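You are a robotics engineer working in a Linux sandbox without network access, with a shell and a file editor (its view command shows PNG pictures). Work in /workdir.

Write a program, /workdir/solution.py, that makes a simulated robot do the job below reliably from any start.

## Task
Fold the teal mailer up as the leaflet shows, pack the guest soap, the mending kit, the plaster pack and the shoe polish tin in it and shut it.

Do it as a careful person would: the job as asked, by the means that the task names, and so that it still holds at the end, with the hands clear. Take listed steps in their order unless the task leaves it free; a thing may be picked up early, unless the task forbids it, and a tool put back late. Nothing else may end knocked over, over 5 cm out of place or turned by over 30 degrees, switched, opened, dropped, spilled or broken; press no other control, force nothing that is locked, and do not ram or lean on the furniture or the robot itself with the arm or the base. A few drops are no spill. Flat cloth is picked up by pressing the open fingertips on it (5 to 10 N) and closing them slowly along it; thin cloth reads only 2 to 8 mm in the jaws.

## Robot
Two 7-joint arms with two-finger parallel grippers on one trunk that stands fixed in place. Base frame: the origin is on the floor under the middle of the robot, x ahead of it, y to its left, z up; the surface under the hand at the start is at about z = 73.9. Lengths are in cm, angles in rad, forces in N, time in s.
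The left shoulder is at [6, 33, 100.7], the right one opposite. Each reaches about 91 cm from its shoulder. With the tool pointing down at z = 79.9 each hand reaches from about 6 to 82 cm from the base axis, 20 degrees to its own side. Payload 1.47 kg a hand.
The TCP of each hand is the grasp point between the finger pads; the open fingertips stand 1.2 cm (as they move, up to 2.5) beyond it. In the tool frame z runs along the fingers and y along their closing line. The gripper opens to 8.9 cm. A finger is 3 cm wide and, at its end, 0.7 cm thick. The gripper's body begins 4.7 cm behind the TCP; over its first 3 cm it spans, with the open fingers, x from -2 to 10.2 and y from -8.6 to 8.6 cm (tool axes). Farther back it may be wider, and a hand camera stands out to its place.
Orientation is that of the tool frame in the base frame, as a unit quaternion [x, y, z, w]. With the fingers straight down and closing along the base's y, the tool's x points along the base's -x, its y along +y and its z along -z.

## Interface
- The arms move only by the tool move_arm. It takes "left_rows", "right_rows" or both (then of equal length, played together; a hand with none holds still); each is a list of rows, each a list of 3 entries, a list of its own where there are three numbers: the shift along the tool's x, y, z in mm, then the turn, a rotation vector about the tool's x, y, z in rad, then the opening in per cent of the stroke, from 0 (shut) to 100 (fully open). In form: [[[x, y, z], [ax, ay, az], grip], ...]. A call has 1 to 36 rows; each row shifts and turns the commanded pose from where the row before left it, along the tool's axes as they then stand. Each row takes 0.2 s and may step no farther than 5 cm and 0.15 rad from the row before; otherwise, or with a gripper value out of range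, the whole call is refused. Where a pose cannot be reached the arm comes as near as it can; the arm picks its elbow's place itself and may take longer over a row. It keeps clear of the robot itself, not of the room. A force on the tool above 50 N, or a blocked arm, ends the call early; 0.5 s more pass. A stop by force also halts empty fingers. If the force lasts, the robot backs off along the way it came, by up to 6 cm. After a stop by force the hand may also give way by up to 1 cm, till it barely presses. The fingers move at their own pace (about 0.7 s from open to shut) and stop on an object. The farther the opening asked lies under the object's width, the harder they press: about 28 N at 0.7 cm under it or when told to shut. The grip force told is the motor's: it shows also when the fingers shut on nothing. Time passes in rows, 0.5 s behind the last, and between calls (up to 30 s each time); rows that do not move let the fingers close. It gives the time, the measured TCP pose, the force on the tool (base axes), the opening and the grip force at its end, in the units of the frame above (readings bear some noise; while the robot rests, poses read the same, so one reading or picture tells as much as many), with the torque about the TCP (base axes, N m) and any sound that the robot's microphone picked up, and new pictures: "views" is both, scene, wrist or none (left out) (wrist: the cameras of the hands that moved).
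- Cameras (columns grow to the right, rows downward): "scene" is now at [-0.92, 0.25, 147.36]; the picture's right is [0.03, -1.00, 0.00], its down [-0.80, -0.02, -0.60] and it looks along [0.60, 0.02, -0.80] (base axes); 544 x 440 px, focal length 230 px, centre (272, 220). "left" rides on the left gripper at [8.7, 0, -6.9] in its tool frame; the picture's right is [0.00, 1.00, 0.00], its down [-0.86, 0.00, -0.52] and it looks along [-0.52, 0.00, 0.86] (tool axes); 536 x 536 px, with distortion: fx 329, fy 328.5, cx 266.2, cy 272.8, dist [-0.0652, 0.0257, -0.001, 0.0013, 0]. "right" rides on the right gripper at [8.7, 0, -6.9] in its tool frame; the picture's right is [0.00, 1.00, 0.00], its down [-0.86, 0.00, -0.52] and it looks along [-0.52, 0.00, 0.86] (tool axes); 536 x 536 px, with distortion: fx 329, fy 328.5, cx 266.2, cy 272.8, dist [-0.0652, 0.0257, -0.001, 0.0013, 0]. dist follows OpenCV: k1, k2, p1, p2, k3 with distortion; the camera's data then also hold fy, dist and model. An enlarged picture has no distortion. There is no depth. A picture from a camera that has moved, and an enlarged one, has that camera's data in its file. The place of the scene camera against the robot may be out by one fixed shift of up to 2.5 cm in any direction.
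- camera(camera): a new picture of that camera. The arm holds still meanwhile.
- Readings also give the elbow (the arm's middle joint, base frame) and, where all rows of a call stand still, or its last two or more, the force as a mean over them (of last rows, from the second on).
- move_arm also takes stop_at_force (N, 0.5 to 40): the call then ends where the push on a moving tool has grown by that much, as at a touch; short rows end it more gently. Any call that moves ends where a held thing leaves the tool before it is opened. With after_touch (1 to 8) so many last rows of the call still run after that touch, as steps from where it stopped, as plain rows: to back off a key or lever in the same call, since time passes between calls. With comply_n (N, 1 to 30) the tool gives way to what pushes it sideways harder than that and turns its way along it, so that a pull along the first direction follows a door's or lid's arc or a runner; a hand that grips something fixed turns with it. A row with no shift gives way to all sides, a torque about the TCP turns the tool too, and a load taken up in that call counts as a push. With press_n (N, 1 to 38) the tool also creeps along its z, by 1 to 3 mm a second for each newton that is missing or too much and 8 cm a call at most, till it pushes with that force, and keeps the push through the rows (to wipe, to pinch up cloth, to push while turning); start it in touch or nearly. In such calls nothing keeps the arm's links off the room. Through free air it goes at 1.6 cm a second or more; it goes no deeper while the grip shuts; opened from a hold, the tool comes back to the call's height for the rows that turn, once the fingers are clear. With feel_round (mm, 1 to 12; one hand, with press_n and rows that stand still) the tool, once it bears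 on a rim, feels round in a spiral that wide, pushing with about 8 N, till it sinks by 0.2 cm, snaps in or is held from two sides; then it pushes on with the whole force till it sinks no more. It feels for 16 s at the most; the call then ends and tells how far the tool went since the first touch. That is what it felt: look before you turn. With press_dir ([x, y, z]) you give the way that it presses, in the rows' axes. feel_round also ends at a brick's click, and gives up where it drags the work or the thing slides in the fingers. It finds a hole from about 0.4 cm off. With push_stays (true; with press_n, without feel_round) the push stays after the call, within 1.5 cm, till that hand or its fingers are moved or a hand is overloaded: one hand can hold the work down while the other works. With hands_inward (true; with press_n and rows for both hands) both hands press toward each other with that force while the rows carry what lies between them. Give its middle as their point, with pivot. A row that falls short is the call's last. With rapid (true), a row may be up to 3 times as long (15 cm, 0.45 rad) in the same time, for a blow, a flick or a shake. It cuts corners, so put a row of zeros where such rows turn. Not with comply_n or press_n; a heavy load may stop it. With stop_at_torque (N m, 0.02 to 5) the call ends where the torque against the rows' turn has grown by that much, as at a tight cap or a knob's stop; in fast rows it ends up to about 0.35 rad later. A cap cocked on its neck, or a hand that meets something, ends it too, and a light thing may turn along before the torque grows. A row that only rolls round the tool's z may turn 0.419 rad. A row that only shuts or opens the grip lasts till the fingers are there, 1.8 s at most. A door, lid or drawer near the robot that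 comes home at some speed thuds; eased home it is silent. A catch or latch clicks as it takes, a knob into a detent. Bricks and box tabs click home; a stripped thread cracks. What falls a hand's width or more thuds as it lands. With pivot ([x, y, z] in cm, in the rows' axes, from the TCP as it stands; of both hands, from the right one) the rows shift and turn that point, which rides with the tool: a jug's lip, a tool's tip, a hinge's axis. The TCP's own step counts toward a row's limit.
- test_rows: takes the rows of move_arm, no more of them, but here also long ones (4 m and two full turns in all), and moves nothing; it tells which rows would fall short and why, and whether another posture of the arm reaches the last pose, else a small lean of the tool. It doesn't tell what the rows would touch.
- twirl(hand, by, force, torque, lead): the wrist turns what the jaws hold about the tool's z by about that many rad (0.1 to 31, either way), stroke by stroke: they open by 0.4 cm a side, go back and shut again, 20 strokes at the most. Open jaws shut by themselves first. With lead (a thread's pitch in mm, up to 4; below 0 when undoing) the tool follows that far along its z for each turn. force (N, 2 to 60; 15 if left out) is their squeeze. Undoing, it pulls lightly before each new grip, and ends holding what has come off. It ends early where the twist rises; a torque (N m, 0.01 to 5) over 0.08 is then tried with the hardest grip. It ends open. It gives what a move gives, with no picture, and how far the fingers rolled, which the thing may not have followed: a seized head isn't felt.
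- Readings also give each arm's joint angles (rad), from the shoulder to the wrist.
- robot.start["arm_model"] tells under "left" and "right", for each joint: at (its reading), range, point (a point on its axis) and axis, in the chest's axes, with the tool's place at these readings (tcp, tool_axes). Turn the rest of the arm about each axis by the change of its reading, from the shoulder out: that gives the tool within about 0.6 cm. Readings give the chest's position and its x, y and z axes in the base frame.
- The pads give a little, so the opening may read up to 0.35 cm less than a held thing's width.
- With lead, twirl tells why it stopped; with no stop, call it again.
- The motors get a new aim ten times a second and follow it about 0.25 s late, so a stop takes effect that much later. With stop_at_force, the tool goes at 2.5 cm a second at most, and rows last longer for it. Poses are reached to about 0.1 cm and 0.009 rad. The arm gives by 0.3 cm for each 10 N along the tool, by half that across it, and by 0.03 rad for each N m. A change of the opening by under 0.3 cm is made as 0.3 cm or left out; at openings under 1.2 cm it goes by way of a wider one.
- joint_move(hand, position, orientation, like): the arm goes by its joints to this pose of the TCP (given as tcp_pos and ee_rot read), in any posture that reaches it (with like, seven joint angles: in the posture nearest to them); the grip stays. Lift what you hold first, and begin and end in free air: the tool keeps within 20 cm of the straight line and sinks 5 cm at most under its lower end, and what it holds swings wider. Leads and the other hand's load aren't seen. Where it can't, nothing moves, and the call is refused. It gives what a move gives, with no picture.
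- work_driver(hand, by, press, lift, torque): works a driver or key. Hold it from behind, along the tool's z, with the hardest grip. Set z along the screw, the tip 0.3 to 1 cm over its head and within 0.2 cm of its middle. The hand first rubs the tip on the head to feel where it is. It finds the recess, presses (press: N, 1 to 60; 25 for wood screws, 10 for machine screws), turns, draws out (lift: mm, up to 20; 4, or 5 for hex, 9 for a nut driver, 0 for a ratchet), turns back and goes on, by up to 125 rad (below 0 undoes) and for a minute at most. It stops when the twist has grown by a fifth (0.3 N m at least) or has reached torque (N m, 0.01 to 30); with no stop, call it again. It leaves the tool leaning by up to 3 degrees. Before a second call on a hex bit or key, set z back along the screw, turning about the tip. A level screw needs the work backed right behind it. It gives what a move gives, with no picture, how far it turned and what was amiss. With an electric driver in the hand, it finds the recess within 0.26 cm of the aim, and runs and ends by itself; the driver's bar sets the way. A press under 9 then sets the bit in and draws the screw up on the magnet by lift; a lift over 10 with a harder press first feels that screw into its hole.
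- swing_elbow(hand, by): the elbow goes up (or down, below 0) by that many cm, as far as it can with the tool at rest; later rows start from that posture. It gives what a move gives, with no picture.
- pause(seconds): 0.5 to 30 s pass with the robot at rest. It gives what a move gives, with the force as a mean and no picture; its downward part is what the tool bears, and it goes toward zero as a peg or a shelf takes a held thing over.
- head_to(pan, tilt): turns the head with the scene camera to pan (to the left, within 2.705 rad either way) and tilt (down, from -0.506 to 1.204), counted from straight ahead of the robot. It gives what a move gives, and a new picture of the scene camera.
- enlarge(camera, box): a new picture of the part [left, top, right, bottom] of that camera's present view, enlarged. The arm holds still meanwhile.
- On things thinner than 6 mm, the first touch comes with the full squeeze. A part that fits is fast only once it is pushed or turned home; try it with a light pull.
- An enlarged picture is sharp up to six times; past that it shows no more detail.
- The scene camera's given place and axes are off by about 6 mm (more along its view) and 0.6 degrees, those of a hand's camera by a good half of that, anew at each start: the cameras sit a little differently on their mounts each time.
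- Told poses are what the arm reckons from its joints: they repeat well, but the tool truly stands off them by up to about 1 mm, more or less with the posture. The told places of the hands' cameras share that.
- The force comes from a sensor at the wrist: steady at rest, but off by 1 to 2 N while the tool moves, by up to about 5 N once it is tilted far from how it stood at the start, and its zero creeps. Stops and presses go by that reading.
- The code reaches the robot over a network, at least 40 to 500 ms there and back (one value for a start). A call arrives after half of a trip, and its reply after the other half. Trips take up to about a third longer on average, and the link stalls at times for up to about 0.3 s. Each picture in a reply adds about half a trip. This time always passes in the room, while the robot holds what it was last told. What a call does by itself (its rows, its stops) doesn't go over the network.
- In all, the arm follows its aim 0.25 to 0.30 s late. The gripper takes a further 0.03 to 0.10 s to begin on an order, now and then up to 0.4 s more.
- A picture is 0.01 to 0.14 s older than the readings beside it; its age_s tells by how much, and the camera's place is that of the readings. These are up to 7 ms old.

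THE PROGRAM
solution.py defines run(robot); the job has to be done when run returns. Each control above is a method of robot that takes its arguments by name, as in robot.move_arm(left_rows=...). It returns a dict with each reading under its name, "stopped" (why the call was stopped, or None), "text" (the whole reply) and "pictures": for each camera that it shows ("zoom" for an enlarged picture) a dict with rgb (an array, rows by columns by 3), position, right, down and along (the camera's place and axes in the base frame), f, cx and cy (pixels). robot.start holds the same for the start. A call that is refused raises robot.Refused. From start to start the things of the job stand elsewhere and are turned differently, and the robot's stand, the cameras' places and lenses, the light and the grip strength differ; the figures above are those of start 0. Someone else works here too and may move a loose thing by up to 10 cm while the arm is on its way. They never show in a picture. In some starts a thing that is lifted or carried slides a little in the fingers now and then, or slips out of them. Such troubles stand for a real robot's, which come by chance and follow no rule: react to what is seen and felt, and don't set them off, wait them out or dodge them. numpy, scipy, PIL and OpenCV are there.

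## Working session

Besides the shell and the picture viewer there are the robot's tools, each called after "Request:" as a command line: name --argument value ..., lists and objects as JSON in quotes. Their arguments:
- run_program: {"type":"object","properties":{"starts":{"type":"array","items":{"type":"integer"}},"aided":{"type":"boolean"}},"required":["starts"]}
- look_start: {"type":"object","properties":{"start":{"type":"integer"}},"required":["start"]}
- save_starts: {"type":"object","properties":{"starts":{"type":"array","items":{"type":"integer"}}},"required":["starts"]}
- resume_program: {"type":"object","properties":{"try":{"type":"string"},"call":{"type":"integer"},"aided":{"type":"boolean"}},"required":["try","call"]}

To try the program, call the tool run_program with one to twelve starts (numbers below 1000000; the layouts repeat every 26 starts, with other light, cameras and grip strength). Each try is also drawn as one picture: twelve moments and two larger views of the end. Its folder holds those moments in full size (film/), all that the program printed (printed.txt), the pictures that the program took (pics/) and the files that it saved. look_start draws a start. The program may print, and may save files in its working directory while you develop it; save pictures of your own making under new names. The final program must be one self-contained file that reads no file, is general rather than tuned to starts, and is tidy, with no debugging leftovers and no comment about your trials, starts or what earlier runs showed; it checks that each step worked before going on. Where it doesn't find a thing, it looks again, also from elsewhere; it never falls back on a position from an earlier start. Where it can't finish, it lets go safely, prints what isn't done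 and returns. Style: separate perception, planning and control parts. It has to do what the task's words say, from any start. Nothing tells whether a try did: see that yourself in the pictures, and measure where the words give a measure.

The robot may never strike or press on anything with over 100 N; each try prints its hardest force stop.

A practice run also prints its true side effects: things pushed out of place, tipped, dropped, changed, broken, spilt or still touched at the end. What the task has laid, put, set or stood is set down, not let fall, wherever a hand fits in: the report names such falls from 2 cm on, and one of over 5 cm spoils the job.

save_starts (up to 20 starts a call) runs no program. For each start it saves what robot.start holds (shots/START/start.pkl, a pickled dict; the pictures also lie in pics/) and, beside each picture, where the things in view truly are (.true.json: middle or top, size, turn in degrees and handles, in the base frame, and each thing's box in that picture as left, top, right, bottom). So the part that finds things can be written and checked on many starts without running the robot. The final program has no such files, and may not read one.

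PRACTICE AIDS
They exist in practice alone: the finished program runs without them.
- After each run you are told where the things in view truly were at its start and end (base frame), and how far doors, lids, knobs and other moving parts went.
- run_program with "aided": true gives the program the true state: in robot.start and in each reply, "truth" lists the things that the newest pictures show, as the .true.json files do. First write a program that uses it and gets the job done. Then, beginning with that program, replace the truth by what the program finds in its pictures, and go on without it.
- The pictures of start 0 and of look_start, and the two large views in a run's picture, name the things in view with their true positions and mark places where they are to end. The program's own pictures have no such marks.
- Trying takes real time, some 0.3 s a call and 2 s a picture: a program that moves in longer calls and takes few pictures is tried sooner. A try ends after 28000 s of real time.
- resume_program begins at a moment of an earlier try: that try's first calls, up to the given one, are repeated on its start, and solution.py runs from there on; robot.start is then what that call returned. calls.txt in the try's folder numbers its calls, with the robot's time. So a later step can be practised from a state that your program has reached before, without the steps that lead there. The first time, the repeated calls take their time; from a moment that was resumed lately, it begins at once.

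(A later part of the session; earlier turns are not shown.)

```bash
cd /workdir && cat src/30_planning.py src/35_folding.py
```

```text
# ======================================================================================================
# Planning: where the mailer, the goods and the hands are to go
# ======================================================================================================

FULL_STRETCH = 62.5


def rest_pose(hand, bench=None):
    """Out of the way and out of the scene camera's sight of the work."""
    bearing = 14 * hand + (0.6 * bench.yaw if bench else 0)
    return Pose(SHOULDER[hand] + turn(UP, bearing) @ vec(46, 0, -5), attitude(0, 0, bearing - 50 * hand))


def easy_posture(hand, pose):
    """Rough joint angles (rad) for an upright tool, with the elbow a little out and no joint near its stop."""
    bearing = bearing_of(pose.tip - SHOULDER[hand])
    roll = lean_and_heading(pose, hand)[2] - bearing
    return [np.radians(-hand * bearing) - 1.3, 0.35, 1.5, 1.95, -0.35, 1.2, np.radians(hand * roll) + 0.3]


def overlook(point, hand, roll):
    """The hand high over a point, or as near as it gets, and rolled so far from the line of its arm."""
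    out = (point - SHOULDER[hand]) * (1, 1, 0)
    rot = attitude(0, 0, bearing_of(out) + roll)
    short = np.linalg.norm(out) - np.clip(np.linalg.norm(out), 32, 60)
    return Pose(point - unit(out) * short + rot[:, 0] * 4 + UP * 27, rot)


def work_bench(edge):
    """Where the mailer is folded: square in front of the robot if the table allows it."""
    ahead = np.clip(14 - edge.local(np.zeros(3))[0] / np.cos(np.radians(edge.yaw)), 49, 52)
    sites = [((reach - ahead) ** 2 + (0.3 * bearing) ** 2,
              Site(turn(UP, bearing) @ vec(reach, 0, edge.origin[2]), 1.4 * bearing))
             for reach in range(46, 61) for bearing in range(-40, 41)]
    on_table = [entry for entry in sites if min(edge.local(entry[1].point(-5.4, v, 0))[0] for v in (-9.6, 9.6)) > 1.5]
    return min(on_table or sites, key=lambda entry: entry[0])[1]


def brink(edge, bench):
    """Where the flat blank lies with its front wall over the table's edge, so that a finger gets under it."""
    return Site(edge.point(7.0, edge.local(bench.origin)[1], 0), edge.yaw)


# ---- Sliding the flat blank: a shut fingertip stands in each of two opposite notches of its outline ----

def _notch_pairs():
    for side in (LEFT, RIGHT):
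        by_front_ear = (-5.55, -14.05 * side), (-1, 0), (0, -side)
        for opposite in (((5.55, 14.05 * side), (1, 0), (0, side)), ((21.25, 8.4 * side), (0.95, 0.32 * side), (0, side))):
            yield {LEFT: by_front_ear, RIGHT: opposite}
            yield {LEFT: opposite, RIGHT: by_front_ear}


def in_notch(site, notch, hand, play=0.15):
    corner, normals = site.point(*notch[0], 0), np.array([site.direction(*normal, 0) for normal in notch[1:]])
    out = (corner - SHOULDER[hand])[:2]
    rot = attitude(*-unit(out) * np.clip((np.linalg.norm(out) - 61) * 1.6, 0, 11), bearing_of(out) + 90 * hand)
    fingertip = SHUT_TIP[:4] @ rot.T
    off = np.linalg.solve(normals[:, :2], play - np.min(fingertip @ normals.T, axis=0))
    return Pose(corner + vec(*off, -0.08 - fingertip[:, 2].min()), rot)


def _slide(site, goal, edge, notches):
    """The places through which the fingertips in these notches can take the blank toward the goal."""
    swing, start, end = wrap(goal.yaw - site.yaw), site.point(4, 0, 0), goal.point(4, 0, 0)
    overhang = min(-10, edge.local(np.vstack(Mailer(site, {}).faces()))[:, 0].min())
    course = []
    for part in np.linspace(0, 1, int(max(abs(swing) / 4, apart(start, end) / 1.5)) + 2):
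        yaw = site.yaw + swing * part
        place = Site(Site(start + (end - start) * part, yaw).point(-4, 0, 0), yaw)
        tips = [in_notch(place, notches[hand], hand).tip for hand in HAND]
        inward = max(0, -0.8 - edge.local(tips)[:, 0].min(),
                     overhang - edge.local(np.vstack(Mailer(place, {}).faces()))[:, 0].min())
        place = Site(place.origin + edge.direction(inward, 0, 0), yaw)
        in_reach = all(25 < stretch(in_notch(place, notches[hand], hand), hand) < FULL_STRETCH + 1 for hand in HAND)
        if not in_reach or abs(bearing_of(tips[0] - tips[1]) - 90) > 62 or (inward > 0.01 and not course):
            break
        course.append(place)
    return course


def next_slide(site, goal, edge):
    """The pair of notches that takes the blank farthest, with its course."""
    slides = [(notches, _slide(site, goal, edge, notches)) for notches in _notch_pairs()]
    return max(slides, key=lambda slide: (len(slide[1]), -sum(notch[0][0] for notch in slide[0].values())))


def lies_at(site, goal):
    u, v, _ = goal.local(site.origin)
    return abs(u) < 1.0 and abs(v) < 3.5 and abs(wrap(site.yaw - goal.yaw)) < 5


def stays(site, seen):
    return apart(site.origin, seen.origin) < 1.5 and abs(wrap(site.yaw - seen.yaw)) < 6


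def ground_needed(site, edge, bench):
    """Outlines of what the blank and the fingers pass over, from here to the edge and on to the bench."""
    goal, places = brink(edge, bench), [site]
    for _ in range(4):
        if not lies_at(places[-1], goal):
            places += next_slide(places[-1], goal, edge)[1]
    by_notches = _both_halves([(-9, 17.5), (9, 17.5), (9, 12), (25, 12)])
    by_flaps = _both_halves([(-12, 15), (-5, 28), (4, 28), (16, 16)])
    outlines = [face for place in places + [goal] for face in Mailer(place, {}).faces()]
    outlines += [[place.point(u, v, 0) for u, v in by_notches] for place in places[1:]]
    return outlines + [[bench.point(u, v, 0) for u, v in by_flaps]]


# ---- The goods ----

def distances_to(outlines, plan):
    return depth_in(~plan.cover(outlines)) * plan.cell


def in_the_way(place, outlines):
    distances = distances_to(outlines, Plan(place.origin, 8, 0.5))
    return distances[16, 16] < 6.0


def spare_place(room, edge, outlines, others, hand, near):
    """The nearest roomy spot within easy reach of the hand that is clear of these outlines and other goods."""
    points = room.plan.points()
    reach = apart(points, SHOULDER[hand])
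    slack = np.min([room.clearance - 6.5, edge.local(points)[..., 0] - 6, distances_to(outlines, room.plan) - 8,
                    reach - 31, 61 - reach, *(apart(points, other.origin) - 11.5 for other in others)], axis=0)
    cost = apart(points, near) + 30 * np.maximum(-slack, 0)
    best = np.unravel_index(cost.argmin(), cost.shape)
    return points[best] if slack[best] > -2.5 else None


@dataclass(frozen=True)
class Grip:
    """Open jaws astride a good, the hand they belong to and the width that they will close on."""
    hand: int
    pose: Pose
    span: float


def _grip(site, hand, span, lean, play=2.4):
    """The jaws close along the site's v and lean toward its u, where the camera is."""
    rise = max(0.8, 0.35 + 1.5 * abs(np.sin(np.radians(lean))))
    return Grip(hand, site.pose((-0.015 * lean, 0, rise), (lean, 0, 0), min(span + play, 8.8)), span)


def _fits(grip, obstacles):
    roll = grip.hand * (lean_and_heading(grip.pose, grip.hand)[2] - bearing_of(grip.pose.tip - SHOULDER[grip.hand]))
    return -178 < roll < 140 and 22 < stretch(grip.pose, grip.hand) < FULL_STRETCH and not hand_meets(grip.pose, obstacles)


def _ways_round(good, place, crosswise):
    """Frames under the good along whose v the jaws may close, with the width there."""
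    if place.standing:
        return [(Site(place.origin + UP, place.yaw + yaw), good.height) for yaw in (0, 180) if crosswise]
    if good.round:
        return [(Site(place.origin, yaw), good.length) for yaw in range(0, 360, 15)]
    return [(Site(place.origin, place.yaw + yaw), good.length if yaw % 180 else good.breadth)
            for yaw in ((90, 270, 0, 180) if crosswise else (90, 270))]


def nearer_hand(point):
    return min(HAND, key=lambda hand: apart(point, SHOULDER[hand]))


def moving_grip(good, place, obstacles):
    """The most upright grip that reaches the good, or None."""
    hand = nearer_hand(place.origin)
    out = bearing_of(place.origin - SHOULDER[hand])
    ways = sorted(_ways_round(good, place, True), key=lambda way: abs(wrap(way[0].yaw - out)))
    grips = (_grip(site, hand, span, lean, play)
             for play in (2.4, 1.0) for lean in sorted(range(-55, 31, 5), key=abs) for site, span in ways)
    return next((grip for grip in grips if _fits(grip, obstacles)), None)


def tipped_over(pose, place, away_from):
    """The hand tilts a standing good so far that it lies down when the jaws open."""
    side = np.copysign(1, place.local(away_from)[1])
    return pose.turned(place.point(0, -0.85 * side, 0), place.direction(side, 0, 0), 40)


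# For each row of goods in the mailer: its u, and how far the hand leans away from the lid to reach it.
ROWS = {"back": (2.6, 29), "front": (-1.8, 6)}


def packing_grip(good, place, obstacles, slot):
    """A grip on the good's ends from which it can be set down in the slot, or None."""
    hand = nearer_hand(place.origin)
    grips = [_grip(site, hand, span, ROWS[slot[1]][1]) for site, span in _ways_round(good, place, False)]
    return min((grip for grip in grips if _fits(grip, obstacles)), default=None,
               key=lambda grip: hand * lean_and_heading(grip.pose, hand)[2])


def free_slot(place, taken):
    """The first side and row that is clear of the spots in the mailer where goods lie, or else the clearest."""
    hand = nearer_hand(place.origin)
    return max(product((hand, -hand), ROWS),
               key=lambda slot: min([3.8] + [apart(spot, vec(ROWS[slot[1]][0], 4 * slot[0], 0)) for spot in taken]))


def slot_spot(good, slot):
    """The goods lie two by two, lengthwise across the mailer, with room for a finger between them."""
    side, row = slot
    return vec(ROWS[row][0] - 0.3 * good.round, side * (7.1 - good.length / 2), CARD)


def slot_pose(site, good, slot, hand):
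    """The good stands on its inner bottom edge, tipped a little, so that the hand clears the side wall."""
    side, row = slot
    level = _grip(Site(site.point(*slot_spot(good, slot)), site.yaw + 180), hand, good.length, ROWS[row][1]).pose
    return level.turned(site.point(0, side * (7.1 - good.length), CARD), site.direction(side, 0, 0), 14)


def yard(site):
    """The ground round the walled mailer that the hands need for packing and shutting it."""
    return [[site.point(u, v, 0) for u, v in _both_halves([(-12, 17), (16, 17)])]]


def beside(pose, site, hand, v=27.0):
    """The pose moved out to the hand's own side, till it is at least so far from the site's middle line."""
    side = site.on(hand)
    return pose.shifted(side.direction(0, max(0, v - side.local(pose.tip)[1]), 0))


def way_in(site, hand, held, down):
    """Low over the table to the mailer's side, then over its wall in front of the lid's wing."""
    over = down.backed(-7.8 / down.rot[2, 2])
    u, v, height = site.on(hand).local(over.tip)
    stops = (-2, 27, 4), (-2.8, 19, height), (-2.8, v, height), (u, v, height)
    lifted = held.shifted(UP * 2.6)
    return [lifted, beside(lifted, site, hand), *(replace(over, tip=site.on(hand).point(*stop)) for stop in stops)]


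# ---- Folding: the poses are given for a hand on its own side of the mailer ----

# The states in which the folds may be found when a step has been cut short.
FRONT_STATES = [{"front": angle} for angle in (80, 40, 0)]
BACK_STATES = [{"back": back, "lid": lid} for back, lid in ((60, -13), (30, 0), (0, 0))]
LID_STATES = [{"lid": lid, "tuck": tuck} for lid, tuck in ((-12, 55), (-12, 0), (15, 65), (50, 60), (90, 90))]


def side_states(hand):
    return [side_folds(hand, outer, roll) for outer, roll in ((0, 0), (50, 10), (50, 65), (50, 115), (90, 180))]


def front_grip(mailer, hand):
    return mailer.site.on(hand).pinching("front", (-8.4, 6), mailer.folds, 176, -1)


def wing_grip(mailer, hand):
    return mailer.site.on(hand).pinching(("wing", hand), (17.6, 10.4), mailer.folds, 88, -1)


def tuck_grip(mailer, hand):
    return mailer.site.on(hand).pinching("tuck", (24.7, 3.0), mailer.folds, 68, 1)


def ears_grip(mailer, hand, height=2.4):
    """Both ears of a side at once: drawing them down pulls the front and back walls upright."""
    return mailer.site.on(hand).pose((0.1, 9.24, height), (-7, 0, -180))


def side_grip(mailer, hand):
    return over_side_wall(mailer.site, hand, 9.27, 3.0)


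def over_side_wall(site, hand, v, height, width=0.0):
    return site.on(hand).pose((-0.8, v, height), (-4, 0, -180), width)


def floor_hold(site, hand):
    return site.on(hand).against("floor", (3.1, 1.5), {}, (0, 30, 0), gap=0.2, inside=True)


def front_push(site, hand, angle):
    aim = np.interp(angle, (60, 130), (-42, -36)), -3, 0
    return site.on(hand).against("front", (-10.5, 2.6), {"front": angle}, aim)


def held_up(bench, hand, angle):
    """The blank as it goes from leaning on its tuck to lying on the bench, while its back wall folds."""
    along_, down = np.clip((angle / 95, (angle - 15) / 80), 0, 1)
    folds = {"front": np.interp(angle, (0, 60), (68, 78)), "floor": np.interp(angle, (0, 70), (-38, 0)),
             "back": angle, "lid": min(0, 100 - angle), ("wing", hand): np.interp(angle, (0, 40, 110), (22, 0, -8))}
    return Mailer(Site(bench.point(-6 * (1 - along_), 0, 20.2 * (1 - down)), bench.yaw), folds)


# For each ear: the spot that the fingertips push, and how the hand leans at three angles of the fold.
EARS = {"back ear": ((7.6, 13.2), ((-15, -8, 50), (55, -15, 50), (165, -22, 40))),
        "front ear": ((-8.0, 13.2), ((-25, -8, 42), (90, 0, 42), (165, 12, 36)))}


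def ear_push(mailer, hand, ear, angle, gap=0.0):
    (u, v), leans = EARS[ear]
    angles, lean_u, lean_v = np.transpose(leans)
    folds = {**mailer.folds, (ear, hand): angle}
    if ear == "back ear":
        folds["back"] += np.interp(angle, (0, 40, 90, 165), (0, 12, 10, 8))
    aim = np.interp(angle, angles, lean_u), np.interp(angle, angles, lean_v), -82
    poses = [mailer.site.on(hand).against((ear, hand), (u + np.sign(u) * rise, v), folds, aim, gap)
             for rise in np.linspace(0, 2.2, 12)]
    return next((pose for pose in poses if pose.lowest > mailer.site.origin[2] + 0.5), poses[-1])


def wing_squeeze(mailer, hand):
    return mailer.site.on(hand).pinching("lid", (17.2, 4.5), mailer.folds, 80, -1)


def wing_push(mailer, hand, angle, gap=0.0):
    """One finger folds the wing in while the other comes round behind the lid."""
    frames, squeeze = mailer.refolded({("wing", hand): angle}).frames(), wing_squeeze(mailer, hand)
    (rot, shift), inward = frames["wing", hand], frames["lid"][0][:, 2]
    pad = rot @ vec(17.2, 12.3 * hand, -gap) + shift - inward * np.interp(angle, (0, 37, 80, 100), (1.3, 0.65, 0.65, 0))
    width = 5.0 if angle < 95 else (pad - squeeze.tip) @ inward + 1.1
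    return Pose(pad - inward * width / 2, squeeze.rot, width)


def side_folds(hand, outer, roll):
    return {("outer", hand): outer, ("top", hand): roll / 2, ("inner", hand): roll / 2}


def side_push(mailer, hand, outer, roll=6.0):
    aim = -4, np.interp(outer + roll, (30, 96), (38, 25)), np.interp(outer, (25, 60), (-158, -180))
    return mailer.site.on(hand).against(("inner", hand), (-0.8, 20.4), side_folds(hand, outer, roll), aim)


def top_push(mailer, hand, angle):
    """Close above the wall's two upper creases, where the lower one has much the longer lever and gives first."""
    folds = {("outer", hand): 90, ("top", hand): angle, ("inner", hand): 5}
    aim = -4, np.interp(angle, (0, 55), (27, 12)), -180
    return mailer.site.on(hand).against(("inner", hand), (-0.8, np.interp(angle, (30, 55), (17.8, 18.4))), folds, aim)


def under_side(site, hand):
    return site.on(hand).pose((-0.8, 21.2, 1.0), (-4, 38, -158))


ROLLS = ((72, 10, 3.5, 2.6), (85, 10, 6, 2.9), (100, 10, 6, 2.8), (115, 8, 4.5, 2.5), (130, 5, 3.1, 2.4), (145, 2, 2.5, 2.6))


def side_roll(mailer, hand, roll, lean, width, lever):
    """One finger rolls the inner wall over, `lever` cm from its crease, while the jaws come astride the wall."""
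    site = mailer.site.on(hand)
    rot, shift = mailer.refolded(side_folds(hand, 90, roll)).frames()["inner", hand]
    tool = site.rot((-4, lean, -180))
    outward = tool[:, 1] * np.sign(tool[:, 1] @ site.direction(0, 1, 0))
    spot = rot @ vec(-0.8, hand * (16.35 + lever), 0) + shift
    return Pose(spot + outward * (width / 2 + 0.65 * (roll < 90 - lean)), tool, width)


def side_lift(mailer, hand, outer):
    """The jaws astride a side wall that is half rolled and has sprung outward."""
    site = mailer.site.on(hand)
    return side_roll(mailer, hand, *ROLLS[2]).turned(site.point(0, 9.58, 0), site.direction(hand, 0, 0), outer - 90)


def back_stop(mailer, hand):
    return mailer.site.on(hand).against("back", (8.2, 4.5), mailer.folds, (22, 58, 0), gap=-0.1)


def _on_lid(lid, tuck, panel, u):
    """A point on the outside of the lid or tuck and the normal there, in the mailer's frame."""
    rot, shift = panel_frames({"back": 90, "lid": lid, "tuck": tuck})[panel]
    return rot @ vec(u, 0, 0) + shift, -rot[:, 2]


def _astride(site, hand, front, rear):
    span = rear - front
    aim = -np.degrees(np.arctan2(span[2], span[0])), 0, 90
    return site.on(hand).pose((front + rear) / 2 + (0, -3.0, 0), aim, np.linalg.norm(span))


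LID_SWING = ((-12, 62, 3.7), (-7, 75, 3.8), (0, 85), (15, 94), (28, 103), (42, 114), (52, 117), (62, 116), (71, 106, 2.7))
LID_LANDING = ((75, -6.2, 6.9), (90, -6.0, 5.2), (97, -6.0, 4.6))


def lid_push(site, hand, lid, tuck, lever=3.9):
    """One finger bends the tuck in, `lever` cm from its crease, and the other comes to bear on the lid."""
    spot, normal = _on_lid(lid, tuck, "tuck", 21.96 + lever)
    if lid >= 40:
        return _astride(site, hand, spot, _on_lid(lid, tuck, "lid", 16.5)[0])
    lean = turn((0, 1, 0), np.interp(lid + tuck, (40, 110), (-20, -2)))
    finger = np.array([(0, 0, 0), (-0.65, 0, 0), (-1.3, 0, 0.85)]) @ lean.T
    pad = spot - finger[np.argmin(finger @ normal)]
    return _astride(site, hand, pad, pad + lean[:, 0] * np.interp(lid, (0, 30), (7.5, 5.8)))


def lid_press(site, hand, lid, u, height):
    """The rear finger presses the lid down while the front one passes outside the front wall."""
    return _astride(site, hand, vec(u, 0, height), _on_lid(lid, 90, "lid", 16.5)[0])
```

```bash
cd /workdir && cat src/40_control.py src/60_run.py
```

```text
# ======================================================================================================
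# Control: moving the hands, taking pictures and the steps of the job
# ======================================================================================================

STROKE = 8.88
FAST, STEADY, SLOW = 4.0, 1.2, 0.5


class Setback(Exception):
    """A step did not go as planned."""


class Arms:
    """Plays lists of poses on one hand or both and keeps track of what was commanded."""

    def __init__(self, robot):
        self.robot = robot
        self.reply = robot.start
        self.pose = {hand: self.measured(hand) for hand in HAND}
        self.heard = ""

    def measured(self, hand):
        name = HAND[hand]
        rot = Rotation.from_quat(self.reply[name + "_ee_rot"]).as_matrix()
        width = float(np.clip(self.reply[name + "_gripper_width"], 0, STROKE))
        return Pose(vec(*self.reply[name + "_tcp_pos"]) + rot[:, 2] * finger_reach(width), rot, width)

    def holds(self, hand):
        """Whether something keeps the jaws from closing as far as they were told."""
        return 0.12 < self.measured(hand).width - self.pose[hand].width < 1.4

    def go(self, hand, *poses, pace=FAST, **options):
        return self.together({hand: poses}, pace=pace, **options)

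    def together(self, paths, pace=FAST, carrying=False, **options):
        """Goes through the poses at up to `pace` cm a row. True if a touch that was asked for ended it."""
        steps = self._steps(paths, pace)
        while steps:
            rows, wanted = {hand: [] for hand in steps[0]}, dict(self.pose)
            for step in steps[:36]:
                for hand, pose in step.items():
                    rows[hand].append(self._row(self.pose[hand], pose))
                    self.pose[hand] = pose
            text = self._call(self.robot.move_arm, **{HAND[hand] + "_rows": rows[hand] for hand in rows}, **options)
            if not self.reply["stopped"] and "out of reach" not in text:
                steps = steps[36:]
                continue
            for hand in HAND:
                self._take_measured(hand)
            if "as much as was asked" in text:
                return True
            row = re.search(r"in row (\d+)", text)
            if "left the tool" not in text or (carrying and not all(map(self.holds, paths))):
                raise Setback(self.reply["stopped"] or "a pose is out of reach")
            # Card that gives way between the jaws reads as a lost grip: go on from where the call ended.
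            steps = [{**wanted, **step} for step in steps[min(int(row[1]) if row else 36, len(steps)) - 1:]]
            steps[:1] = self._steps({hand: [pose] for hand, pose in steps[0].items()}, pace)
        return False

    def cramped(self, hand):
        """Whether the shoulder has wound itself up or the elbow has swung in or far out."""
        swing, lift = self.reply[HAND[hand] + "_joint angles"][:2]
        outward = unit(np.cross(UP, self.pose[hand].tip - SHOULDER[hand])) * hand
        return abs(swing) > 2.3 or lift < 0 or not 3 < (self.reply[HAND[hand] + "_elbow"] - SHOULDER[hand]) @ outward < 19

    def go_by_joints(self, hand, pose):
        with suppress(Setback):
            self._call(self.robot.joint_move, hand=HAND[hand], position=pose.tcp.tolist(), like=easy_posture(hand, pose),
                       orientation=Rotation.from_matrix(pose.rot).as_quat().tolist())
            self._take_measured(hand)

    def press(self, hand, newtons):
        """Bears straight down with this force until the hand is moved again."""
        pose = self.pose[hand]
        rows = {HAND[hand] + "_rows": [self._row(pose, pose)] * 8}
        self._call(self.robot.move_arm, **rows, press_n=newtons, press_dir=(-pose.rot[2]).tolist(), push_stays=True)
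        self._take_measured(hand)

    def ease_off(self, hand):
        """Ends a press, which has left the commanded pose below the true one."""
        self.go(hand, self.pose[hand].shifted(UP * 4.5), pace=STEADY)
        self._take_measured(hand)

    def _call(self, control, **arguments):
        try:
            self.reply = control(**arguments)
        except self.robot.Refused as refusal:
            for hand in HAND:
                self._take_measured(hand)
            raise Setback(str(refusal)) from refusal
        self.heard += self.reply["text"]
        return self.reply["text"]

    def _take_measured(self, hand):
        now, width = self.measured(hand), self.pose[hand].width
        self.pose[hand] = Pose(now.tcp + now.rot[:, 2] * finger_reach(width), now.rot, width)

    def _steps(self, paths, pace):
        steps, last = [], dict(self.pose)
        for index in range(max(map(len, paths.values()))):
            goal = {hand: path[min(index, len(path) - 1)] for hand, path in paths.items()}
            aims = {hand: (lean_and_heading(last[hand], hand), lean_and_heading(goal[hand], hand)) for hand in goal}
            count = 1
            for hand, (start, end) in aims.items():
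                swing = np.hypot(*(end - start)[:2]) + abs(end[2] - start[2])
                way = np.linalg.norm(goal[hand].tip - last[hand].tip)
                count = max(count, int(np.ceil(max(way / pace, swing / 8.2) - 1e-6)))
            for part in np.arange(1, count + 1) / count:
                steps.append({hand: Pose(last[hand].tip + part * (goal[hand].tip - last[hand].tip),
                                         attitude(*(start + part * (end - start))),
                                         last[hand].width + part * (goal[hand].width - last[hand].width))
                              for hand, (start, end) in aims.items()})
            last.update(goal)
        return steps

    @staticmethod
    def _row(start, end):
        shift = start.rot.T @ (end.tcp - start.tcp) * 10
        twist = Rotation.from_matrix(start.rot.T @ end.rot).as_rotvec()
        return [shift.tolist(), twist.tolist(), float(np.clip(end.width / STROKE * 100, 0, 100))]



class Eyes:
    """Takes pictures, corrected by what is known of how each camera sits and what tone it gives the wood."""

    def __init__(self, robot, arms):
        self.robot = robot
        self.arms = arms
        self.errors = {camera: np.zeros(6) for camera in CAMERA_PLAY}
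        self.wood = {}
        self.whole_scene = None

    def scene(self):
        self.whole_scene = self._view("scene", self.robot.camera(camera="scene")["pictures"]["scene"])
        return self.whole_scene

    def wrist(self, hand):
        return self._view(HAND[hand], self.robot.camera(camera=HAND[hand])["pictures"][HAND[hand]])

    def close_up(self, point, half):
        """The scene enlarged, so that it shows `half` cm above and below the point."""
        size = vec(*self.whole_scene.rgb.shape[1::-1])
        reach = size * min(0.5, half * self.whole_scene.scale(point) / size[1])
        middle = np.clip(self.whole_scene.project(point), reach, size - reach)
        box = np.round(np.r_[middle - reach, middle + reach]).astype(int).tolist()
        return self._view("scene", self.robot.enlarge(camera="scene", box=box)["pictures"]["zoom"])

    def turn_head(self, pan, tilt):
        self.robot.head_to(pan=np.radians(pan), tilt=np.radians(tilt))

    def _view(self, camera, picture):
        return View.of(camera, picture, {hand: self.arms.measured(hand) for hand in HAND}).corrected(self.errors[camera])


def steps_of(job):
    return [("finding the mailer and the goods", job.survey),
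            ("laying the blank ready", job.lay_ready),
            ("folding the front wall", job.fold_front_wall, FRONT_STATES),
            ("folding the back wall", job.fold_back_wall, BACK_STATES),
            ("folding the right ears", partial(job.fold_ears, RIGHT)),
            ("folding the left ears", partial(job.fold_ears, LEFT)),
            ("locking the left wall", partial(job.lock_side, LEFT), side_states(LEFT)),
            ("locking the right wall", partial(job.lock_side, RIGHT), side_states(RIGHT)),
            ("folding the tuck and the wings", partial(job.fold_tuck_and_wings, LEFT), LID_STATES),
            *((f"packing the {good.name}", partial(job.pack, good)) for good in GOODS),
            ("shutting the lid", partial(job.shut, RIGHT), LID_STATES)]


def run(robot):
    job = Job(robot)
    steps = steps_of(job)
    for index, (_, *step) in enumerate(steps):
        if not job.attempt(*step):
            print("Not done:", ", ".join(name for name, *_ in steps[index:]))
            return
    print("The mailer is folded, packed and shut.")
```

```bash
cd /workdir && sed -n 1,300p src/50_job.py
```

```text
ROUGH_LEVEL = 74.0


class Job:
    """The steps of the job. Each begins and ends with the hands at rest, and raises Setback if it did not work."""

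    def __init__(self, robot):
        self.arms = Arms(robot)
        self.eyes = Eyes(robot, self.arms)
        self.mailer = self.edge = self.bench = self.room = None
        self.places = {}
        self.packed = {}
        self.locked = set()
        self.loaded_hand = None

    def attempt(self, step, states=({},)):
        """Does a step; after a setback it lets go, looks how things stand and begins anew. True once it has worked."""
        for again in range(5):
            try:
                if again and self.room:
                    self.look(states=states)
                    self._search_goods([good for good in GOODS if good not in {**self.places, **self.packed}])
                step()
                return True
            except Setback as setback:
                print("Setback:", setback)
                self._let_go()
        return False

    def _let_go(self):
        """Sets down what is held in the air and takes both hands away."""
        arms = self.arms
        for hand in sorted(HAND, key=lambda hand: hand == self.loaded_hand):
            with suppress(Setback):
                if hand == self.loaded_hand and arms.holds(hand):
                    height = self.edge.local(arms.pose[hand].tip)[2]
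                    arms.go(hand, arms.pose[hand].shifted(UP * (0.7 - height)), pace=SLOW, stop_at_force=5)
            with suppress(Setback):
                if np.linalg.norm(arms.pose[hand].tip - rest_pose(hand, self.bench).tip) > 1:
                    self._release(hand, min(arms.measured(hand).width + 1.2, STROKE))
                    self._withdraw(hand)
        self.loaded_hand = None
        with suppress(Setback):
            self.rest()

    # ---- Looking ----

    def survey(self):
        """Finds the blank, feels the table's height, aligns the cameras and finds the edge and the goods."""
        arms, eyes = self.arms, self.eyes
        eyes.errors = {camera: np.zeros(6) for camera in CAMERA_PLAY}
        arms.together({hand: [arms.pose[hand].opened(0)] for hand in HAND})
        for hand in HAND:
            arms.go_by_joints(hand, rest_pose(hand))
        self.rest()
        blank = self._search_blank()
        middle, views, level = blank.site.point(6, 0, 0), [], None
        for hand in (nearer_hand(middle), -nearer_hand(middle)):
            level = level or self._feel_level(hand, blank)
            for roll in (-90 * hand, 90 * hand):
                arms.go(hand, overlook(middle, hand, roll))
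                views.append(eyes.wrist(hand))
            arms.go(hand, rest_pose(hand))
        self.rest()
        views.append(eyes.close_up(middle, 25))
        again, _ = fit_mailer(views[-1:], blank)
        if apart(again.site.origin, blank.site.origin) > 0.8:
            raise Setback("the blank has been moved")
        eyes.errors, self.mailer = calibrate(views, Mailer(Site(vec(*again.site.origin[:2], level), again.site.yaw), {}))
        views = [view.corrected(eyes.errors[view.camera]) for view in views]
        middle = self.mailer.site.point(6, 0, 0)
        eyes.wood = {camera: wood_tone([view for view in views if view.camera == camera], middle) for camera in CAMERA_PLAY}
        self.edge = front_edge(views[:-1], eyes.wood, middle)
        if self.edge is None:
            raise Setback("the table's edge is not to be seen")
        self.bench = work_bench(self.edge)
        self._search_goods(GOODS)
        self.room = map_room(views + [eyes.scene()], eyes.wood, self.mailer, self.places.values())

    def _search_blank(self):
        for pan in (None, 0, -35, 35):
            if pan is not None:
                self.eyes.turn_head(pan, 50)
            view = self.eyes.scene()
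            blank, match = fit_mailer([view], spot_mailer(view, {}, ROUGH_LEVEL))
            if match > 0.7:
                return blank
        raise Setback("the blank is not to be seen")

    def _feel_level(self, hand, blank):
        above = overlook(blank.site.point(4, 0, 0), hand, -90 * hand)
        above = replace(above, tip=blank.site.point(4, 0, 3.5))
        self.arms.go(hand, above.shifted(UP * 6), above)
        if not self.arms.go(hand, above.shifted(-UP * 8), pace=0.3, stop_at_force=4):
            raise Setback("the table was not felt")
        level = self.arms.measured(hand).tip[2] - CARD
        self.arms.go(hand, above)
        return level

    def _search_goods(self, goods):
        """Looks from the head and from the hands till it has seen all these goods."""
        missing, views = list(goods), self._views_of_table()
        for good in goods:
            self.places.pop(good, None)
        while missing:
            view, around, radius = next(views, (None, None, None))
            if view is None:
                raise Setback(f"the {missing[0].name} is not to be seen")
            missing = [good for good in missing if not self._find(good, view, around, radius)]
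        self.rest()

    def _find(self, good, view, around, radius):
        place = find_good(view, self.eyes.wood, self.edge, good, around, radius, alone=radius > 9)
        if place is None:
            return False
        spot = self.mailer.site.local(place.origin)
        if self.mailer.walled and abs(spot[0]) < 5.4 and abs(spot[1]) < 9:
            self.packed[good] = spot
        elif all(apart(place.origin, other.origin) > 3 for other in self._others(good).values()):
            self.places[good] = place
        else:
            return False
        return True

    def _views_of_table(self):
        """Views to search, each with the middle and the radius of what it is good for."""
        site = self.mailer.site
        across = self.edge.local(site.origin)[1]
        if self.room:
            yield self.eyes.close_up(site.origin, 25), site.origin, 36
        for side in HAND:
            around = self.edge.point(22, across + 28 * side, 0)
            yield self.eyes.close_up(around, 28), around, 42
        if self.mailer.walled:
            self.arms.go(LEFT, *(site.pose((-3.5, v, 15), (-8, 0, -90)) for v in (27, 9)))
            view = self.eyes.wrist(LEFT)
            self._withdraw(LEFT)
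            yield view, site.point(0, 0, CARD), 9
        for inward, sideways, side in product((14, 34), (25, 50), HAND):
            around = self.edge.point(inward, across + sideways * side, 0)
            hand = nearer_hand(around)
            self.arms.together({hand: [overlook(around, hand, 0)], -hand: [rest_pose(-hand, self.bench)]})
            yield self.eyes.wrist(hand), around, 42

    def _others(self, good):
        return {other: place for other, place in self.places.items() if other != good}

    def _obstacles(self, good):
        return np.vstack([self.mailer.cloud()] + [other.cloud(place) for other, place in self._others(good).items()])

    def look(self, *creases, hand=None, states=({},)):
        """Measures where the mailer is and how far these creases are folded, also from a hand if one is named.

        Of several states that its folds may be in, the one that fits best is taken. Gives the head's view.
        """
        def best_fit(mailer):
            fits = [fit_mailer(views, mailer.refolded(state), (*creases, *state)) for state in states]
            return max(fits, key=lambda fit: fit[1])

        views = [self.eyes.close_up(self.mailer.site.point(5, 0, 4), 23)] + ([self.eyes.wrist(hand)] if hand else [])
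        seen, match = best_fit(self.mailer)
        if match < 0.75:
            spotted = spot_mailer(self.eyes.scene(), self.mailer.folds, self.edge.origin[2])
            views[0] = self.eyes.close_up(spotted.site.point(5, 0, 4), 23)
            seen, match = max((seen, match + 0.05), best_fit(spotted), key=lambda fit: fit[1])
        if match < 0.55:
            raise Setback("the mailer does not look as it should")
        self.mailer = seen
        return views[0]

    def _confirm_place(self):
        known = self.mailer
        self.look()
        if not stays(known.site, self.mailer.site):
            raise Setback("the mailer has been moved")
        self.mailer = known

    # ---- Moves that many steps share ----

    def rest(self):
        poses = {hand: rest_pose(hand, self.bench) for hand in HAND}
        if any(np.linalg.norm(pose.tcp - self.arms.pose[hand].tcp) > 0.01 for hand, pose in poses.items()):
            self.arms.together({hand: [pose] for hand, pose in poses.items()})
        for hand in filter(self.arms.cramped, HAND):
            self.arms.go_by_joints(hand, poses[hand])

    def _withdraw(self, hand):
        raised = self.arms.pose[hand].shifted(UP * 4)
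        self.arms.go(hand, beside(raised, self.bench, hand) if self.bench else raised)

    def _note(self, folds):
        self.mailer = self.mailer.refolded(folds)

    def _take(self, hand, grip_on, opening, run_up=7.0, creases=()):
        """Brings the open jaws before the card, looks where it is just then and pinches it."""
        known, loose = self.mailer.site, not self.arms.holds(-hand)
        self.arms.go(hand, grip_on(self.mailer, hand).opened(opening).backed(run_up))
        self.look(*creases, hand=hand)
        if loose and not stays(known, self.mailer.site):
            raise Setback("the mailer has been moved")
        self._pinch(hand, grip_on(self.mailer, hand), opening, run_up)
        if loose:
            self._confirm_place()

    def _pinch(self, hand, grip, opening, run_up=7.0):
        self.arms.go(hand, grip.opened(opening).backed(run_up))
        self._approach(hand, grip.opened(opening))
        self.arms.go(hand, grip, grip)
        if not self.arms.holds(hand):
            raise Setback("the jaws missed the card")

    def _approach(self, hand, *poses, newtons=14, pace=SLOW):
        if self.arms.go(hand, *poses, pace=pace, stop_at_force=newtons):
            raise Setback("something is in the hand's way")

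    def _seat(self):
        """Slides the mailer back to the bench if it has come away from there."""
        site, bench = self.mailer.site, self.bench
        if apart(site.origin, bench.origin) > 3.5 or abs(wrap(site.yaw - bench.yaw)) > 10:
            hand = RIGHT if site.yaw > 10 else LEFT
            self._take(hand, front_grip, 4)
            self.mailer = replace(self.mailer, site=bench)
            self.arms.go(hand, front_grip(self.mailer, hand), pace=STEADY)
            self._unpinch(hand)
            self.rest()
            self.look()

    def _unpinch(self, hand, opening=3.0, run_up=7.0):
        free = self.arms.pose[hand].opened(opening)
        self.arms.go(hand, free, free, free.backed(run_up))

    # ---- Making room ----

    def lay_ready(self):
        """Sets the goods aside that are in the way and slides the blank to the table's edge."""
        goal = brink(self.edge, self.bench)
        for _ in range(7):
            self._clear(ground_needed(self.mailer.site, self.edge, self.bench))
            if lies_at(self.mailer.site, goal):
                return
            self._slide_blank(*next_slide(self.mailer.site, goal, self.edge))
            self.rest()
            self.look()
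        raise Setback("the blank does not come to the edge")

    def _slide_blank(self, notches, course):
        if len(course) < 2:
            raise Setback("the blank is out of the hands' reach")
        first, last = ({hand: in_notch(place, notches[hand], hand, 0.9) for hand in HAND} for place in (course[0], course[-1]))
        self.arms.together({hand: [first[hand].shifted(UP * height) for height in (10, 2)] for hand in HAND})
        self.arms.together({hand: [first[hand]] for hand in HAND}, pace=1.0)
        self._confirm_place()
        self.arms.together({hand: [in_notch(place, notches[hand], hand) for place in course] + [last[hand]]
                            for hand in HAND}, pace=1.5)
        self.mailer = Mailer(course[-1], {})
        self.arms.together({hand: [last[hand].shifted(UP * 8)] for hand in HAND})

    def _clear(self, outlines):
        blocking = [good for good, place in self.places.items() if in_the_way(place, outlines)]
        for good in sorted(blocking, key=lambda good: -apart(self.places[good].origin, self.bench.origin)):
            self._set_aside(good, outlines)
        if blocking:
            self.look()

    def _set_aside(self, good, outlines):
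        arms, others = self.arms, self._others(good).values()
        grip, start = self._pick(good, partial(moving_grip, obstacles=self._obstacles(good)))
        end = spare_place(self.room, self.edge, outlines, others, grip.hand, start.origin)
        if end is None:
            raise Setback(f"there is no room for the {good.name}")
        way = np.linspace(start.origin, end, 30)
        lift = UP * (2.6 if any(apart(way, other.origin).min() < 9 for other in others) else 1.0)
        held = arms.pose[grip.hand]
        down = held.shifted(end - start.origin)
        arms.go(grip.hand, held.shifted(lift), down.shifted(lift), down.shifted(lift), pace=2.0, carrying=True)
        self._set_down(grip.hand, down.shifted(-UP * 0.1))
        self.places[good] = Place(end, start.yaw)
        if start.standing:
            arms.go(grip.hand, tipped_over(arms.pose[grip.hand], self.places[good], self.mailer.site.origin), pace=SLOW)
        self._release(grip.hand, grip.span + 1.6)
        self.rest()

    def _reach_for(self, good, choose):
        """Brings the open jaws over the good, following it if it has been moved meanwhile."""
        looked_from = None
        for _ in range(5):
            grip = choose(good, self.places[good])
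            if grip is None:
                raise Setback(f"no hand can take the {good.name} as it lies")
            hand, hover = grip.hand, grip.pose.backed(6)
            if looked_from and apart(hover.tip, looked_from.tip) < 2.5 and np.trace(hover.rot @ looked_from.rot.T) > 2.6:
                return grip
            high = hover.shifted(UP * 9 + unit(SHOULDER[hand] - hover.tip) * max(0, stretch(hover, hand) - 57))
            self.arms.together({hand: [beside(high, self.bench, hand, 20), high, hover], -hand: [rest_pose(-hand, self.bench)]})
            self._find(good, self.eyes.wrist(hand), self.places.pop(good).origin, 14)
            if good not in self.places:
                break
            looked_from = hover
```

```bash
cd /workdir && sed -n 300,600p src/50_job.py
```

```text
            looked_from = hover
        raise Setback(f"the {good.name} is not seen from the hand")

    def _pick(self, good, choose):
        """Closes the jaws on the good, going after it if it is not where it was seen. Gives the grip and the place."""
        for _ in range(3):
            grip = self._reach_for(good, choose)
            self.arms.go(grip.hand, grip.pose.backed(4.5))
            if not self.arms.go(grip.hand, grip.pose, pace=SLOW, stop_at_force=8):
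                self.arms.go(grip.hand, *[grip.pose.opened(grip.span - 0.45)] * 3)
                if self.arms.holds(grip.hand):
                    self.loaded_hand = grip.hand
                    return grip, self.places.pop(good)
            self._release(grip.hand, grip.pose.width)
        raise Setback(f"the jaws do not get hold of the {good.name}")

    def _set_down(self, hand, *poses):
        self.arms.go(hand, *poses, pace=SLOW, stop_at_force=5, carrying=True)
        if not self.arms.holds(hand):
            raise Setback("the jaws have lost what they held")

    def _release(self, hand, opening):
        free = self.arms.pose[hand].opened(opening)
        self.arms.go(hand, free, free, free.backed(2), pace=STEADY)
        if hand == self.loaded_hand:
            self.loaded_hand = None
        self.arms.go(hand, free.backed(9))

    # ---- Folding ----

    def fold_front_wall(self):
        arms, site = self.arms, self.mailer.site
        pusher = LEFT if site.yaw < -15 else RIGHT
        hold, under = floor_hold(site, -pusher), front_push(site, pusher, -12)
        arms.together({-pusher: [hold.shifted(UP * 6)] * 3 + [hold],
                       pusher: [site.on(pusher).pose((-14, 8, 12), (0, -5, 0)), under.shifted(site.direction(-3.5, 0, 6)),
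                                under.shifted(site.direction(-3, 0, 0))]})
        arms.press(-pusher, 30)
        self._confirm_place()
        arms.go(pusher, under, *(front_push(site, pusher, angle) for angle in range(0, 151, 10)), pace=STEADY)
        arms.go(pusher, front_push(site, pusher, 158), front_push(site, pusher, 166), pace=SLOW)
        arms.go(pusher, *(front_push(site, pusher, angle) for angle in range(145, 69, -15)), pace=2)
        self._note({"front": 80})
        arms.ease_off(-pusher)
        arms.together({pusher: [site.on(pusher).pose((-11, 6, 12), (-5, -5, 0))],
                       -pusher: [site.on(-pusher).pose((2, 8, 12), (0, 20, 0))]})
        self.rest()
        self.look(states=FRONT_STATES)
        if self.mailer.folds["front"] < 60:
            raise Setback("the front wall has not stayed up")
        self._note({"front": 80})
        self.look()

    def fold_back_wall(self):
        """One hand tilts the blank up by its front wall; the other takes a wing and swings the lid over."""
        arms, bench = self.arms, self.bench
        holder = RIGHT if bench.yaw > 10 else LEFT
        self._take(holder, front_grip, 4)
        hand, start, raised = -holder, self.mailer.site, held_up(bench, -holder, 0)
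        halfway = Mailer(Site((start.origin + raised.site.origin) / 2, start.yaw + wrap(bench.yaw - start.yaw) / 2),
                         {"front": 75, "floor": -18})
        self.loaded_hand, self.mailer = holder, replace(self.mailer, site=bench)
        arms.together({holder: [front_grip(halfway, holder), front_grip(raised, holder)],
                       hand: [raised.site.on(hand).pose((10, 26, -3), (10, 40, 0)), wing_grip(raised, hand).opened(5).backed(8)]},
                      carrying=True)
        self._pinch(hand, wing_grip(raised, hand), 5, 8)
        states = [held_up(bench, hand, angle) for angle in (*range(10, 161, 10), 140)]
        states += [Mailer(bench, {"front": 78, "back": back, "lid": lid}) for back, lid in ((115, -20), (90, -8), (72, -13))]
        arms.together({holder: [front_grip(state, holder) for state in states],
                       hand: [wing_grip(state, hand) for state in states]}, pace=2, carrying=True)
        self.loaded_hand, self.mailer = None, states[-1]
        self._unpinch(hand, 5)
        self._unpinch(holder)
        self.look("back", hand=hand)
        if self.mailer.folds["back"] < 40:
            raise Setback("the back wall has not stayed up")
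        self.rest()
        self.look()

    def fold_ears(self, hand):
        self._seat()
        self._take(-hand, front_grip, 4)
        self._note({"front": 84})
        self.arms.go(-hand, front_grip(self.mailer, -hand))
        for ear in EARS:
            self._fold_ear(hand, ear)
        self._note({"front": 80})
        self._unpinch(-hand)
        self.look("back", hand=hand)
        self.rest()
        view = self.look()
        if min(flap_angle(view, self.mailer, (ear, hand)) for ear in EARS) < 50:
            raise Setback("an ear has not stayed folded in")

    def _fold_ear(self, hand, ear):
        """Folds an ear right over, from where it springs back to square."""
        arms, away = self.arms, self.mailer.site.on(hand).direction
        arms.go(hand, ear_push(self.mailer, hand, ear, -10, 1.3).shifted(away(0, 9, 8)))
        if ear == "back ear":
            self.look("back", hand=hand)
        push = partial(ear_push, self.mailer, hand, ear)
        arms.go(hand, push(-10, 1.3).shifted(away(0, 4, 1)), push(-10, 1.3))
        arms.go(hand, *map(push, (*range(-10, 171, 15), 177)), pace=STEADY)
        arms.go(hand, *map(push, (150, 120, 90, 70)), pace=2)
        self._note({(ear, hand): 88})
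        arms.go(hand, arms.pose[hand].shifted(away(0, 6, 4)))

    def _raise_side(self, hand):
        """The other hand, which holds the mailer, rolls it a little, so that a fingertip fits under the side flap."""
        arms, mailer, site = self.arms, self.mailer, self.mailer.site.on(hand)
        hold, under = arms.pose[-hand], under_side(site, hand)
        arms.together({hand: [under.shifted(site.direction(0, 4, 6)), under.shifted(site.direction(0, 3, 0))],
                       -hand: [hold.turned(site.point(0, -9.6, 0), site.direction(hand, 0, 0), 7)]})
        arms.go(hand, under, side_push(mailer, hand, 12, 0), pace=STEADY)
        arms.together({hand: [side_push(mailer, hand, 25)], -hand: [hold]}, pace=SLOW)
        arms.go(hand, *(side_push(mailer, hand, angle) for angle in range(30, 91, 10)), pace=STEADY)
        arms.go(hand, *(top_push(mailer, hand, angle) for angle in (0, 20, 40, 55)),
                *(side_roll(mailer, hand, *roll) for roll in ROLLS[:2]), pace=SLOW)

    def _roll_side(self, hand):
        """Raises the side wall and rolls its inner half over the ears."""
        arms, mailer, over = self.arms, self.mailer, partial(over_side_wall, self.mailer.site, hand)
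        outer, top, inner = (mailer.folds.get(crease, 0) for crease in side_folds(hand, 0, 0))
        if top + inner < 50:
            self._raise_side(hand)
        else:
            arms.go(hand, side_lift(mailer, hand, outer).backed(6))
            self._approach(hand, *(side_lift(mailer, hand, angle) for angle in np.linspace(outer, 90, 6)))
        arms.go(hand, *(side_roll(mailer, hand, *roll) for roll in ROLLS[2:]), pace=SLOW)
        arms.go(hand, over(8.55, 3.2, 2.4), over(8.3, 1.4, 2.9), pace=0.4)

    def _click_home(self, hand):
        """Squeezes the rolled wall, draws it outward as the jaws ease, so that its tabs find their slots, and presses it."""
        arms, over = self.arms, partial(over_side_wall, self.mailer.site, hand)
        for depth in (5.3, 5.1, 4.9):
            arms.go(hand, over(8.75, 1.5, 2.0), over(9.25, 1.8, 1.0), *[over(9.27, 1.8)] * 3, pace=0.12)
            if not arms.holds(hand):
                raise Setback("the side wall has not rolled over")
            arms.go(hand, over(9.5, 1.6), *[over(9.8, 1.3, 1.3)] * 3, pace=0.12)
            arms.go(hand, *[over(9.5, 1.3, 2.2)] * 2, over(9.5, 8, 2.2), over(9.4, 8), over(9.4, 7.2))
            arms.go(hand, over(9.4, depth), pace=0.3)
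            arms.go(hand, over(9.4, 9), pace=STEADY)
            if "click" in arms.heard:
                arms.heard = ""
                self.locked.add(hand)
                return self._note({"front": 90, "back": 90, **side_folds(hand, 90, 180)})
            self._approach(hand, over(8.9, 9, 2.8), over(8.9, 1.5, 2.8))
        raise Setback("the side wall did not click home")

    def lock_side(self, hand):
        """The other hand holds its own side meanwhile: the locked wall, or else the two ears, drawn down."""
        if hand in self.locked:
            return
        self._seat()
        if self.locked:
            self._take(-hand, side_grip, 3, 9)
        else:
            self._hold_walls_up(hand)
        self._roll_side(hand)
        if not self.locked:
            self.arms.go(-hand, ears_grip(self.mailer, -hand, 0.7), pace=0.25)
        self._click_home(hand)
        self._unpinch(-hand)
        self.arms.together({side: [self.mailer.site.on(side).pose((-5, 20, 17), (-4, 0, -165))] for side in HAND})
        self.rest()
        self.look("lid")

    def _hold_walls_up(self, hand):
        """This hand lifts the back wall by a wing till the other can take both ears."""
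        arms = self.arms
        arms.go(hand, self.mailer.site.on(hand).pose((8, 26, 16), (0, 50, 0), 5))
        self._take(hand, wing_grip, 5, 6, ("back",))
        sagging = self.mailer.folds
        arms.go(hand, *(wing_grip(self.mailer.refolded({"back": back}), hand) for back in (70, 85)), pace=STEADY)
        self._note({"front": 79, "back": 80, "lid": -7})
        self._take(-hand, ears_grip, 4, 9)
        self._note(sagging)
        self._unpinch(hand, 4)
        arms.go(hand, *(self.mailer.site.on(hand).pose((1, 27, 16), (0, 35, heading)) for heading in (-60, -145)))
        arms.go(-hand, ears_grip(self.mailer, -hand, 0.9), pace=0.25)

    def fold_tuck_and_wings(self, hand):
        arms = self.arms
        self._seat()
        self._take(-hand, front_grip, 4)
        arms.go(hand, self.mailer.site.on(hand).pose((2, 26, 22), (0, 40, 60)))
        self._take(hand, tuck_grip, 6, 9, ("lid", "tuck"))
        self._note({"lid": -12})
        angles = np.linspace(self.mailer.folds.get("tuck", 0), 112, 9)
        arms.go(hand, *(tuck_grip(self.mailer.refolded({"tuck": angle}), hand) for angle in angles), pace=SLOW)
        arms.go(hand, *(tuck_grip(self.mailer.refolded({"tuck": angle}), hand) for angle in (95, 75, 56)), pace=STEADY)
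        self._note({"tuck": 56})
        self._unpinch(-hand)
        arms.go(-hand, self.mailer.site.on(-hand).pose((-7, 22, 12), (0, 10, 0)))
        self._fold_wing(-hand)
        self._pinch(-hand, tuck_grip(self.mailer, -hand), 2.5, 9)
        self._unpinch(hand, 2, 9)
        self._fold_wing(hand)
        self._unpinch(-hand, 2, 9)
        arms.together({side: [self.mailer.site.on(side).pose((2, 26, 22), (0, 40, 60))] for side in HAND})
        self.rest()
        self.look("lid", "tuck")

    def _fold_wing(self, hand):
        """Folds a wing in and squeezes it flat on the lid, so that it springs back no further than square."""
        arms, away, push = self.arms, self.mailer.site.on(hand).direction, partial(wing_push, self.mailer, hand)
        arms.go(hand, *(push(0, 1.5).shifted(away(0, v, z)) for v, z in ((10, 6), (4, 0), (0, 0))))
        arms.go(hand, *map(push, range(0, 166, 15)), *[wing_squeeze(self.mailer, hand)] * 3, pace=SLOW)
        if arms.measured(hand).width < 0.5:
            raise Setback("a wing has not folded in")
        self._note({("wing", hand): 88})
        arms.go(hand, *map(push, (150, 120, 90, 70)), pace=STEADY)
        arms.go(hand, arms.pose[hand].shifted(away(0, 6, 4)))

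    # ---- Packing and shutting ----

    def pack(self, good):
        if good in self.packed:
            return
        arms, slot = self.arms, free_slot(self.places[good], self.packed.values())
        choose = partial(packing_grip, obstacles=self._obstacles(good), slot=slot)
        if choose(good, self.places[good]) is None:
            self._set_aside(good, yard(self.mailer.site))
        grip, _ = self._pick(good, choose)
        hand, held, site = grip.hand, arms.pose[grip.hand], self.mailer.site
        down = slot_pose(site, good, slot, hand).opened(held.width)
        self._confirm_place()
        arms.go(hand, *way_in(site, hand, held, down), pace=2.5, carrying=True)
        self._set_down(hand, down.backed(2.5), down.shifted(UP * 1.9), down.shifted(-UP * 0.2))
        if arms.pose[hand].tip[2] - down.tip[2] > 3.5:
            arms.go(hand, *way_in(site, hand, held, down)[::-1], pace=2.5, carrying=True)
            raise Setback(f"the {good.name} does not go into the mailer")
        self.packed[good] = slot_spot(good, slot)
        self._release(hand, grip.span + 0.7)
        arms.go(hand, *(pose.opened(grip.span) for pose in way_in(site, hand, held, down)[:2:-1]))
        self._withdraw(hand)
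        self.rest()

    def shut(self, hand):
        self.look(states=LID_STATES)
        if self.mailer.folds["lid"] < 75:
            if self.mailer.folds["lid"] > 2:
                self.fold_tuck_and_wings(-hand)
            self._seat()
            self._swing_lid(hand)
        self._press_lid(hand)
        self.rest()
        self.look(states=LID_STATES)
        if self.mailer.folds["lid"] < 75:
            raise Setback("the lid has not stayed shut")

    def _swing_lid(self, hand):
        """The open jaws bend the tuck in and take the lid down, while the other hand backs the mailer."""
        arms, site = self.arms, self.mailer.site
        stop, first, away = back_stop(self.mailer, -hand), lid_push(site, hand, -14, 50, 3.6), site.on(-hand).direction
        arms.together({-hand: [stop.shifted(away(2, 14, 7)), stop.shifted(away(1.5, 0, 0))],
                       hand: [first.shifted(away(0, -14, 6)), first.shifted(UP * 3)]})
        self._confirm_place()
        arms.together({-hand: [stop], hand: [first]}, pace=STEADY)
        self._approach(hand, *(lid_push(site, hand, *stage) for stage in LID_SWING), newtons=20)
        self._approach(hand, *(lid_press(site, hand, *stage) for stage in LID_LANDING), newtons=20, pace=0.25)
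        self._note({"lid": 90, "tuck": 90})
        arms.go(hand, arms.pose[hand].shifted(UP * 6), pace=SLOW)
        arms.together({-hand: [stop.shifted(away(2, 2, 0)), stop.shifted(away(2, 12, 8))],
                       hand: [arms.pose[hand].shifted(away(0, -16, 6))]})
        self.look()

    def _press_lid(self, hand):
        """Presses the lid home at its front and feels that it is level with the walls."""
        above = self.mailer.site.on(hand).pose((-3.8, 0, 10), (0, 0, 90))
        self.arms.go(hand, above.shifted(UP * 4), above)
        self.arms.go(hand, above.shifted(-UP * 4.3), pace=0.2, stop_at_force=6)
        height = self.mailer.site.local(self.arms.measured(hand).tip)[2]
        self.arms.go(hand, above.shifted(UP * 4), pace=STEADY)
        if height > 6.9:
            raise Setback("something holds the lid up")
```

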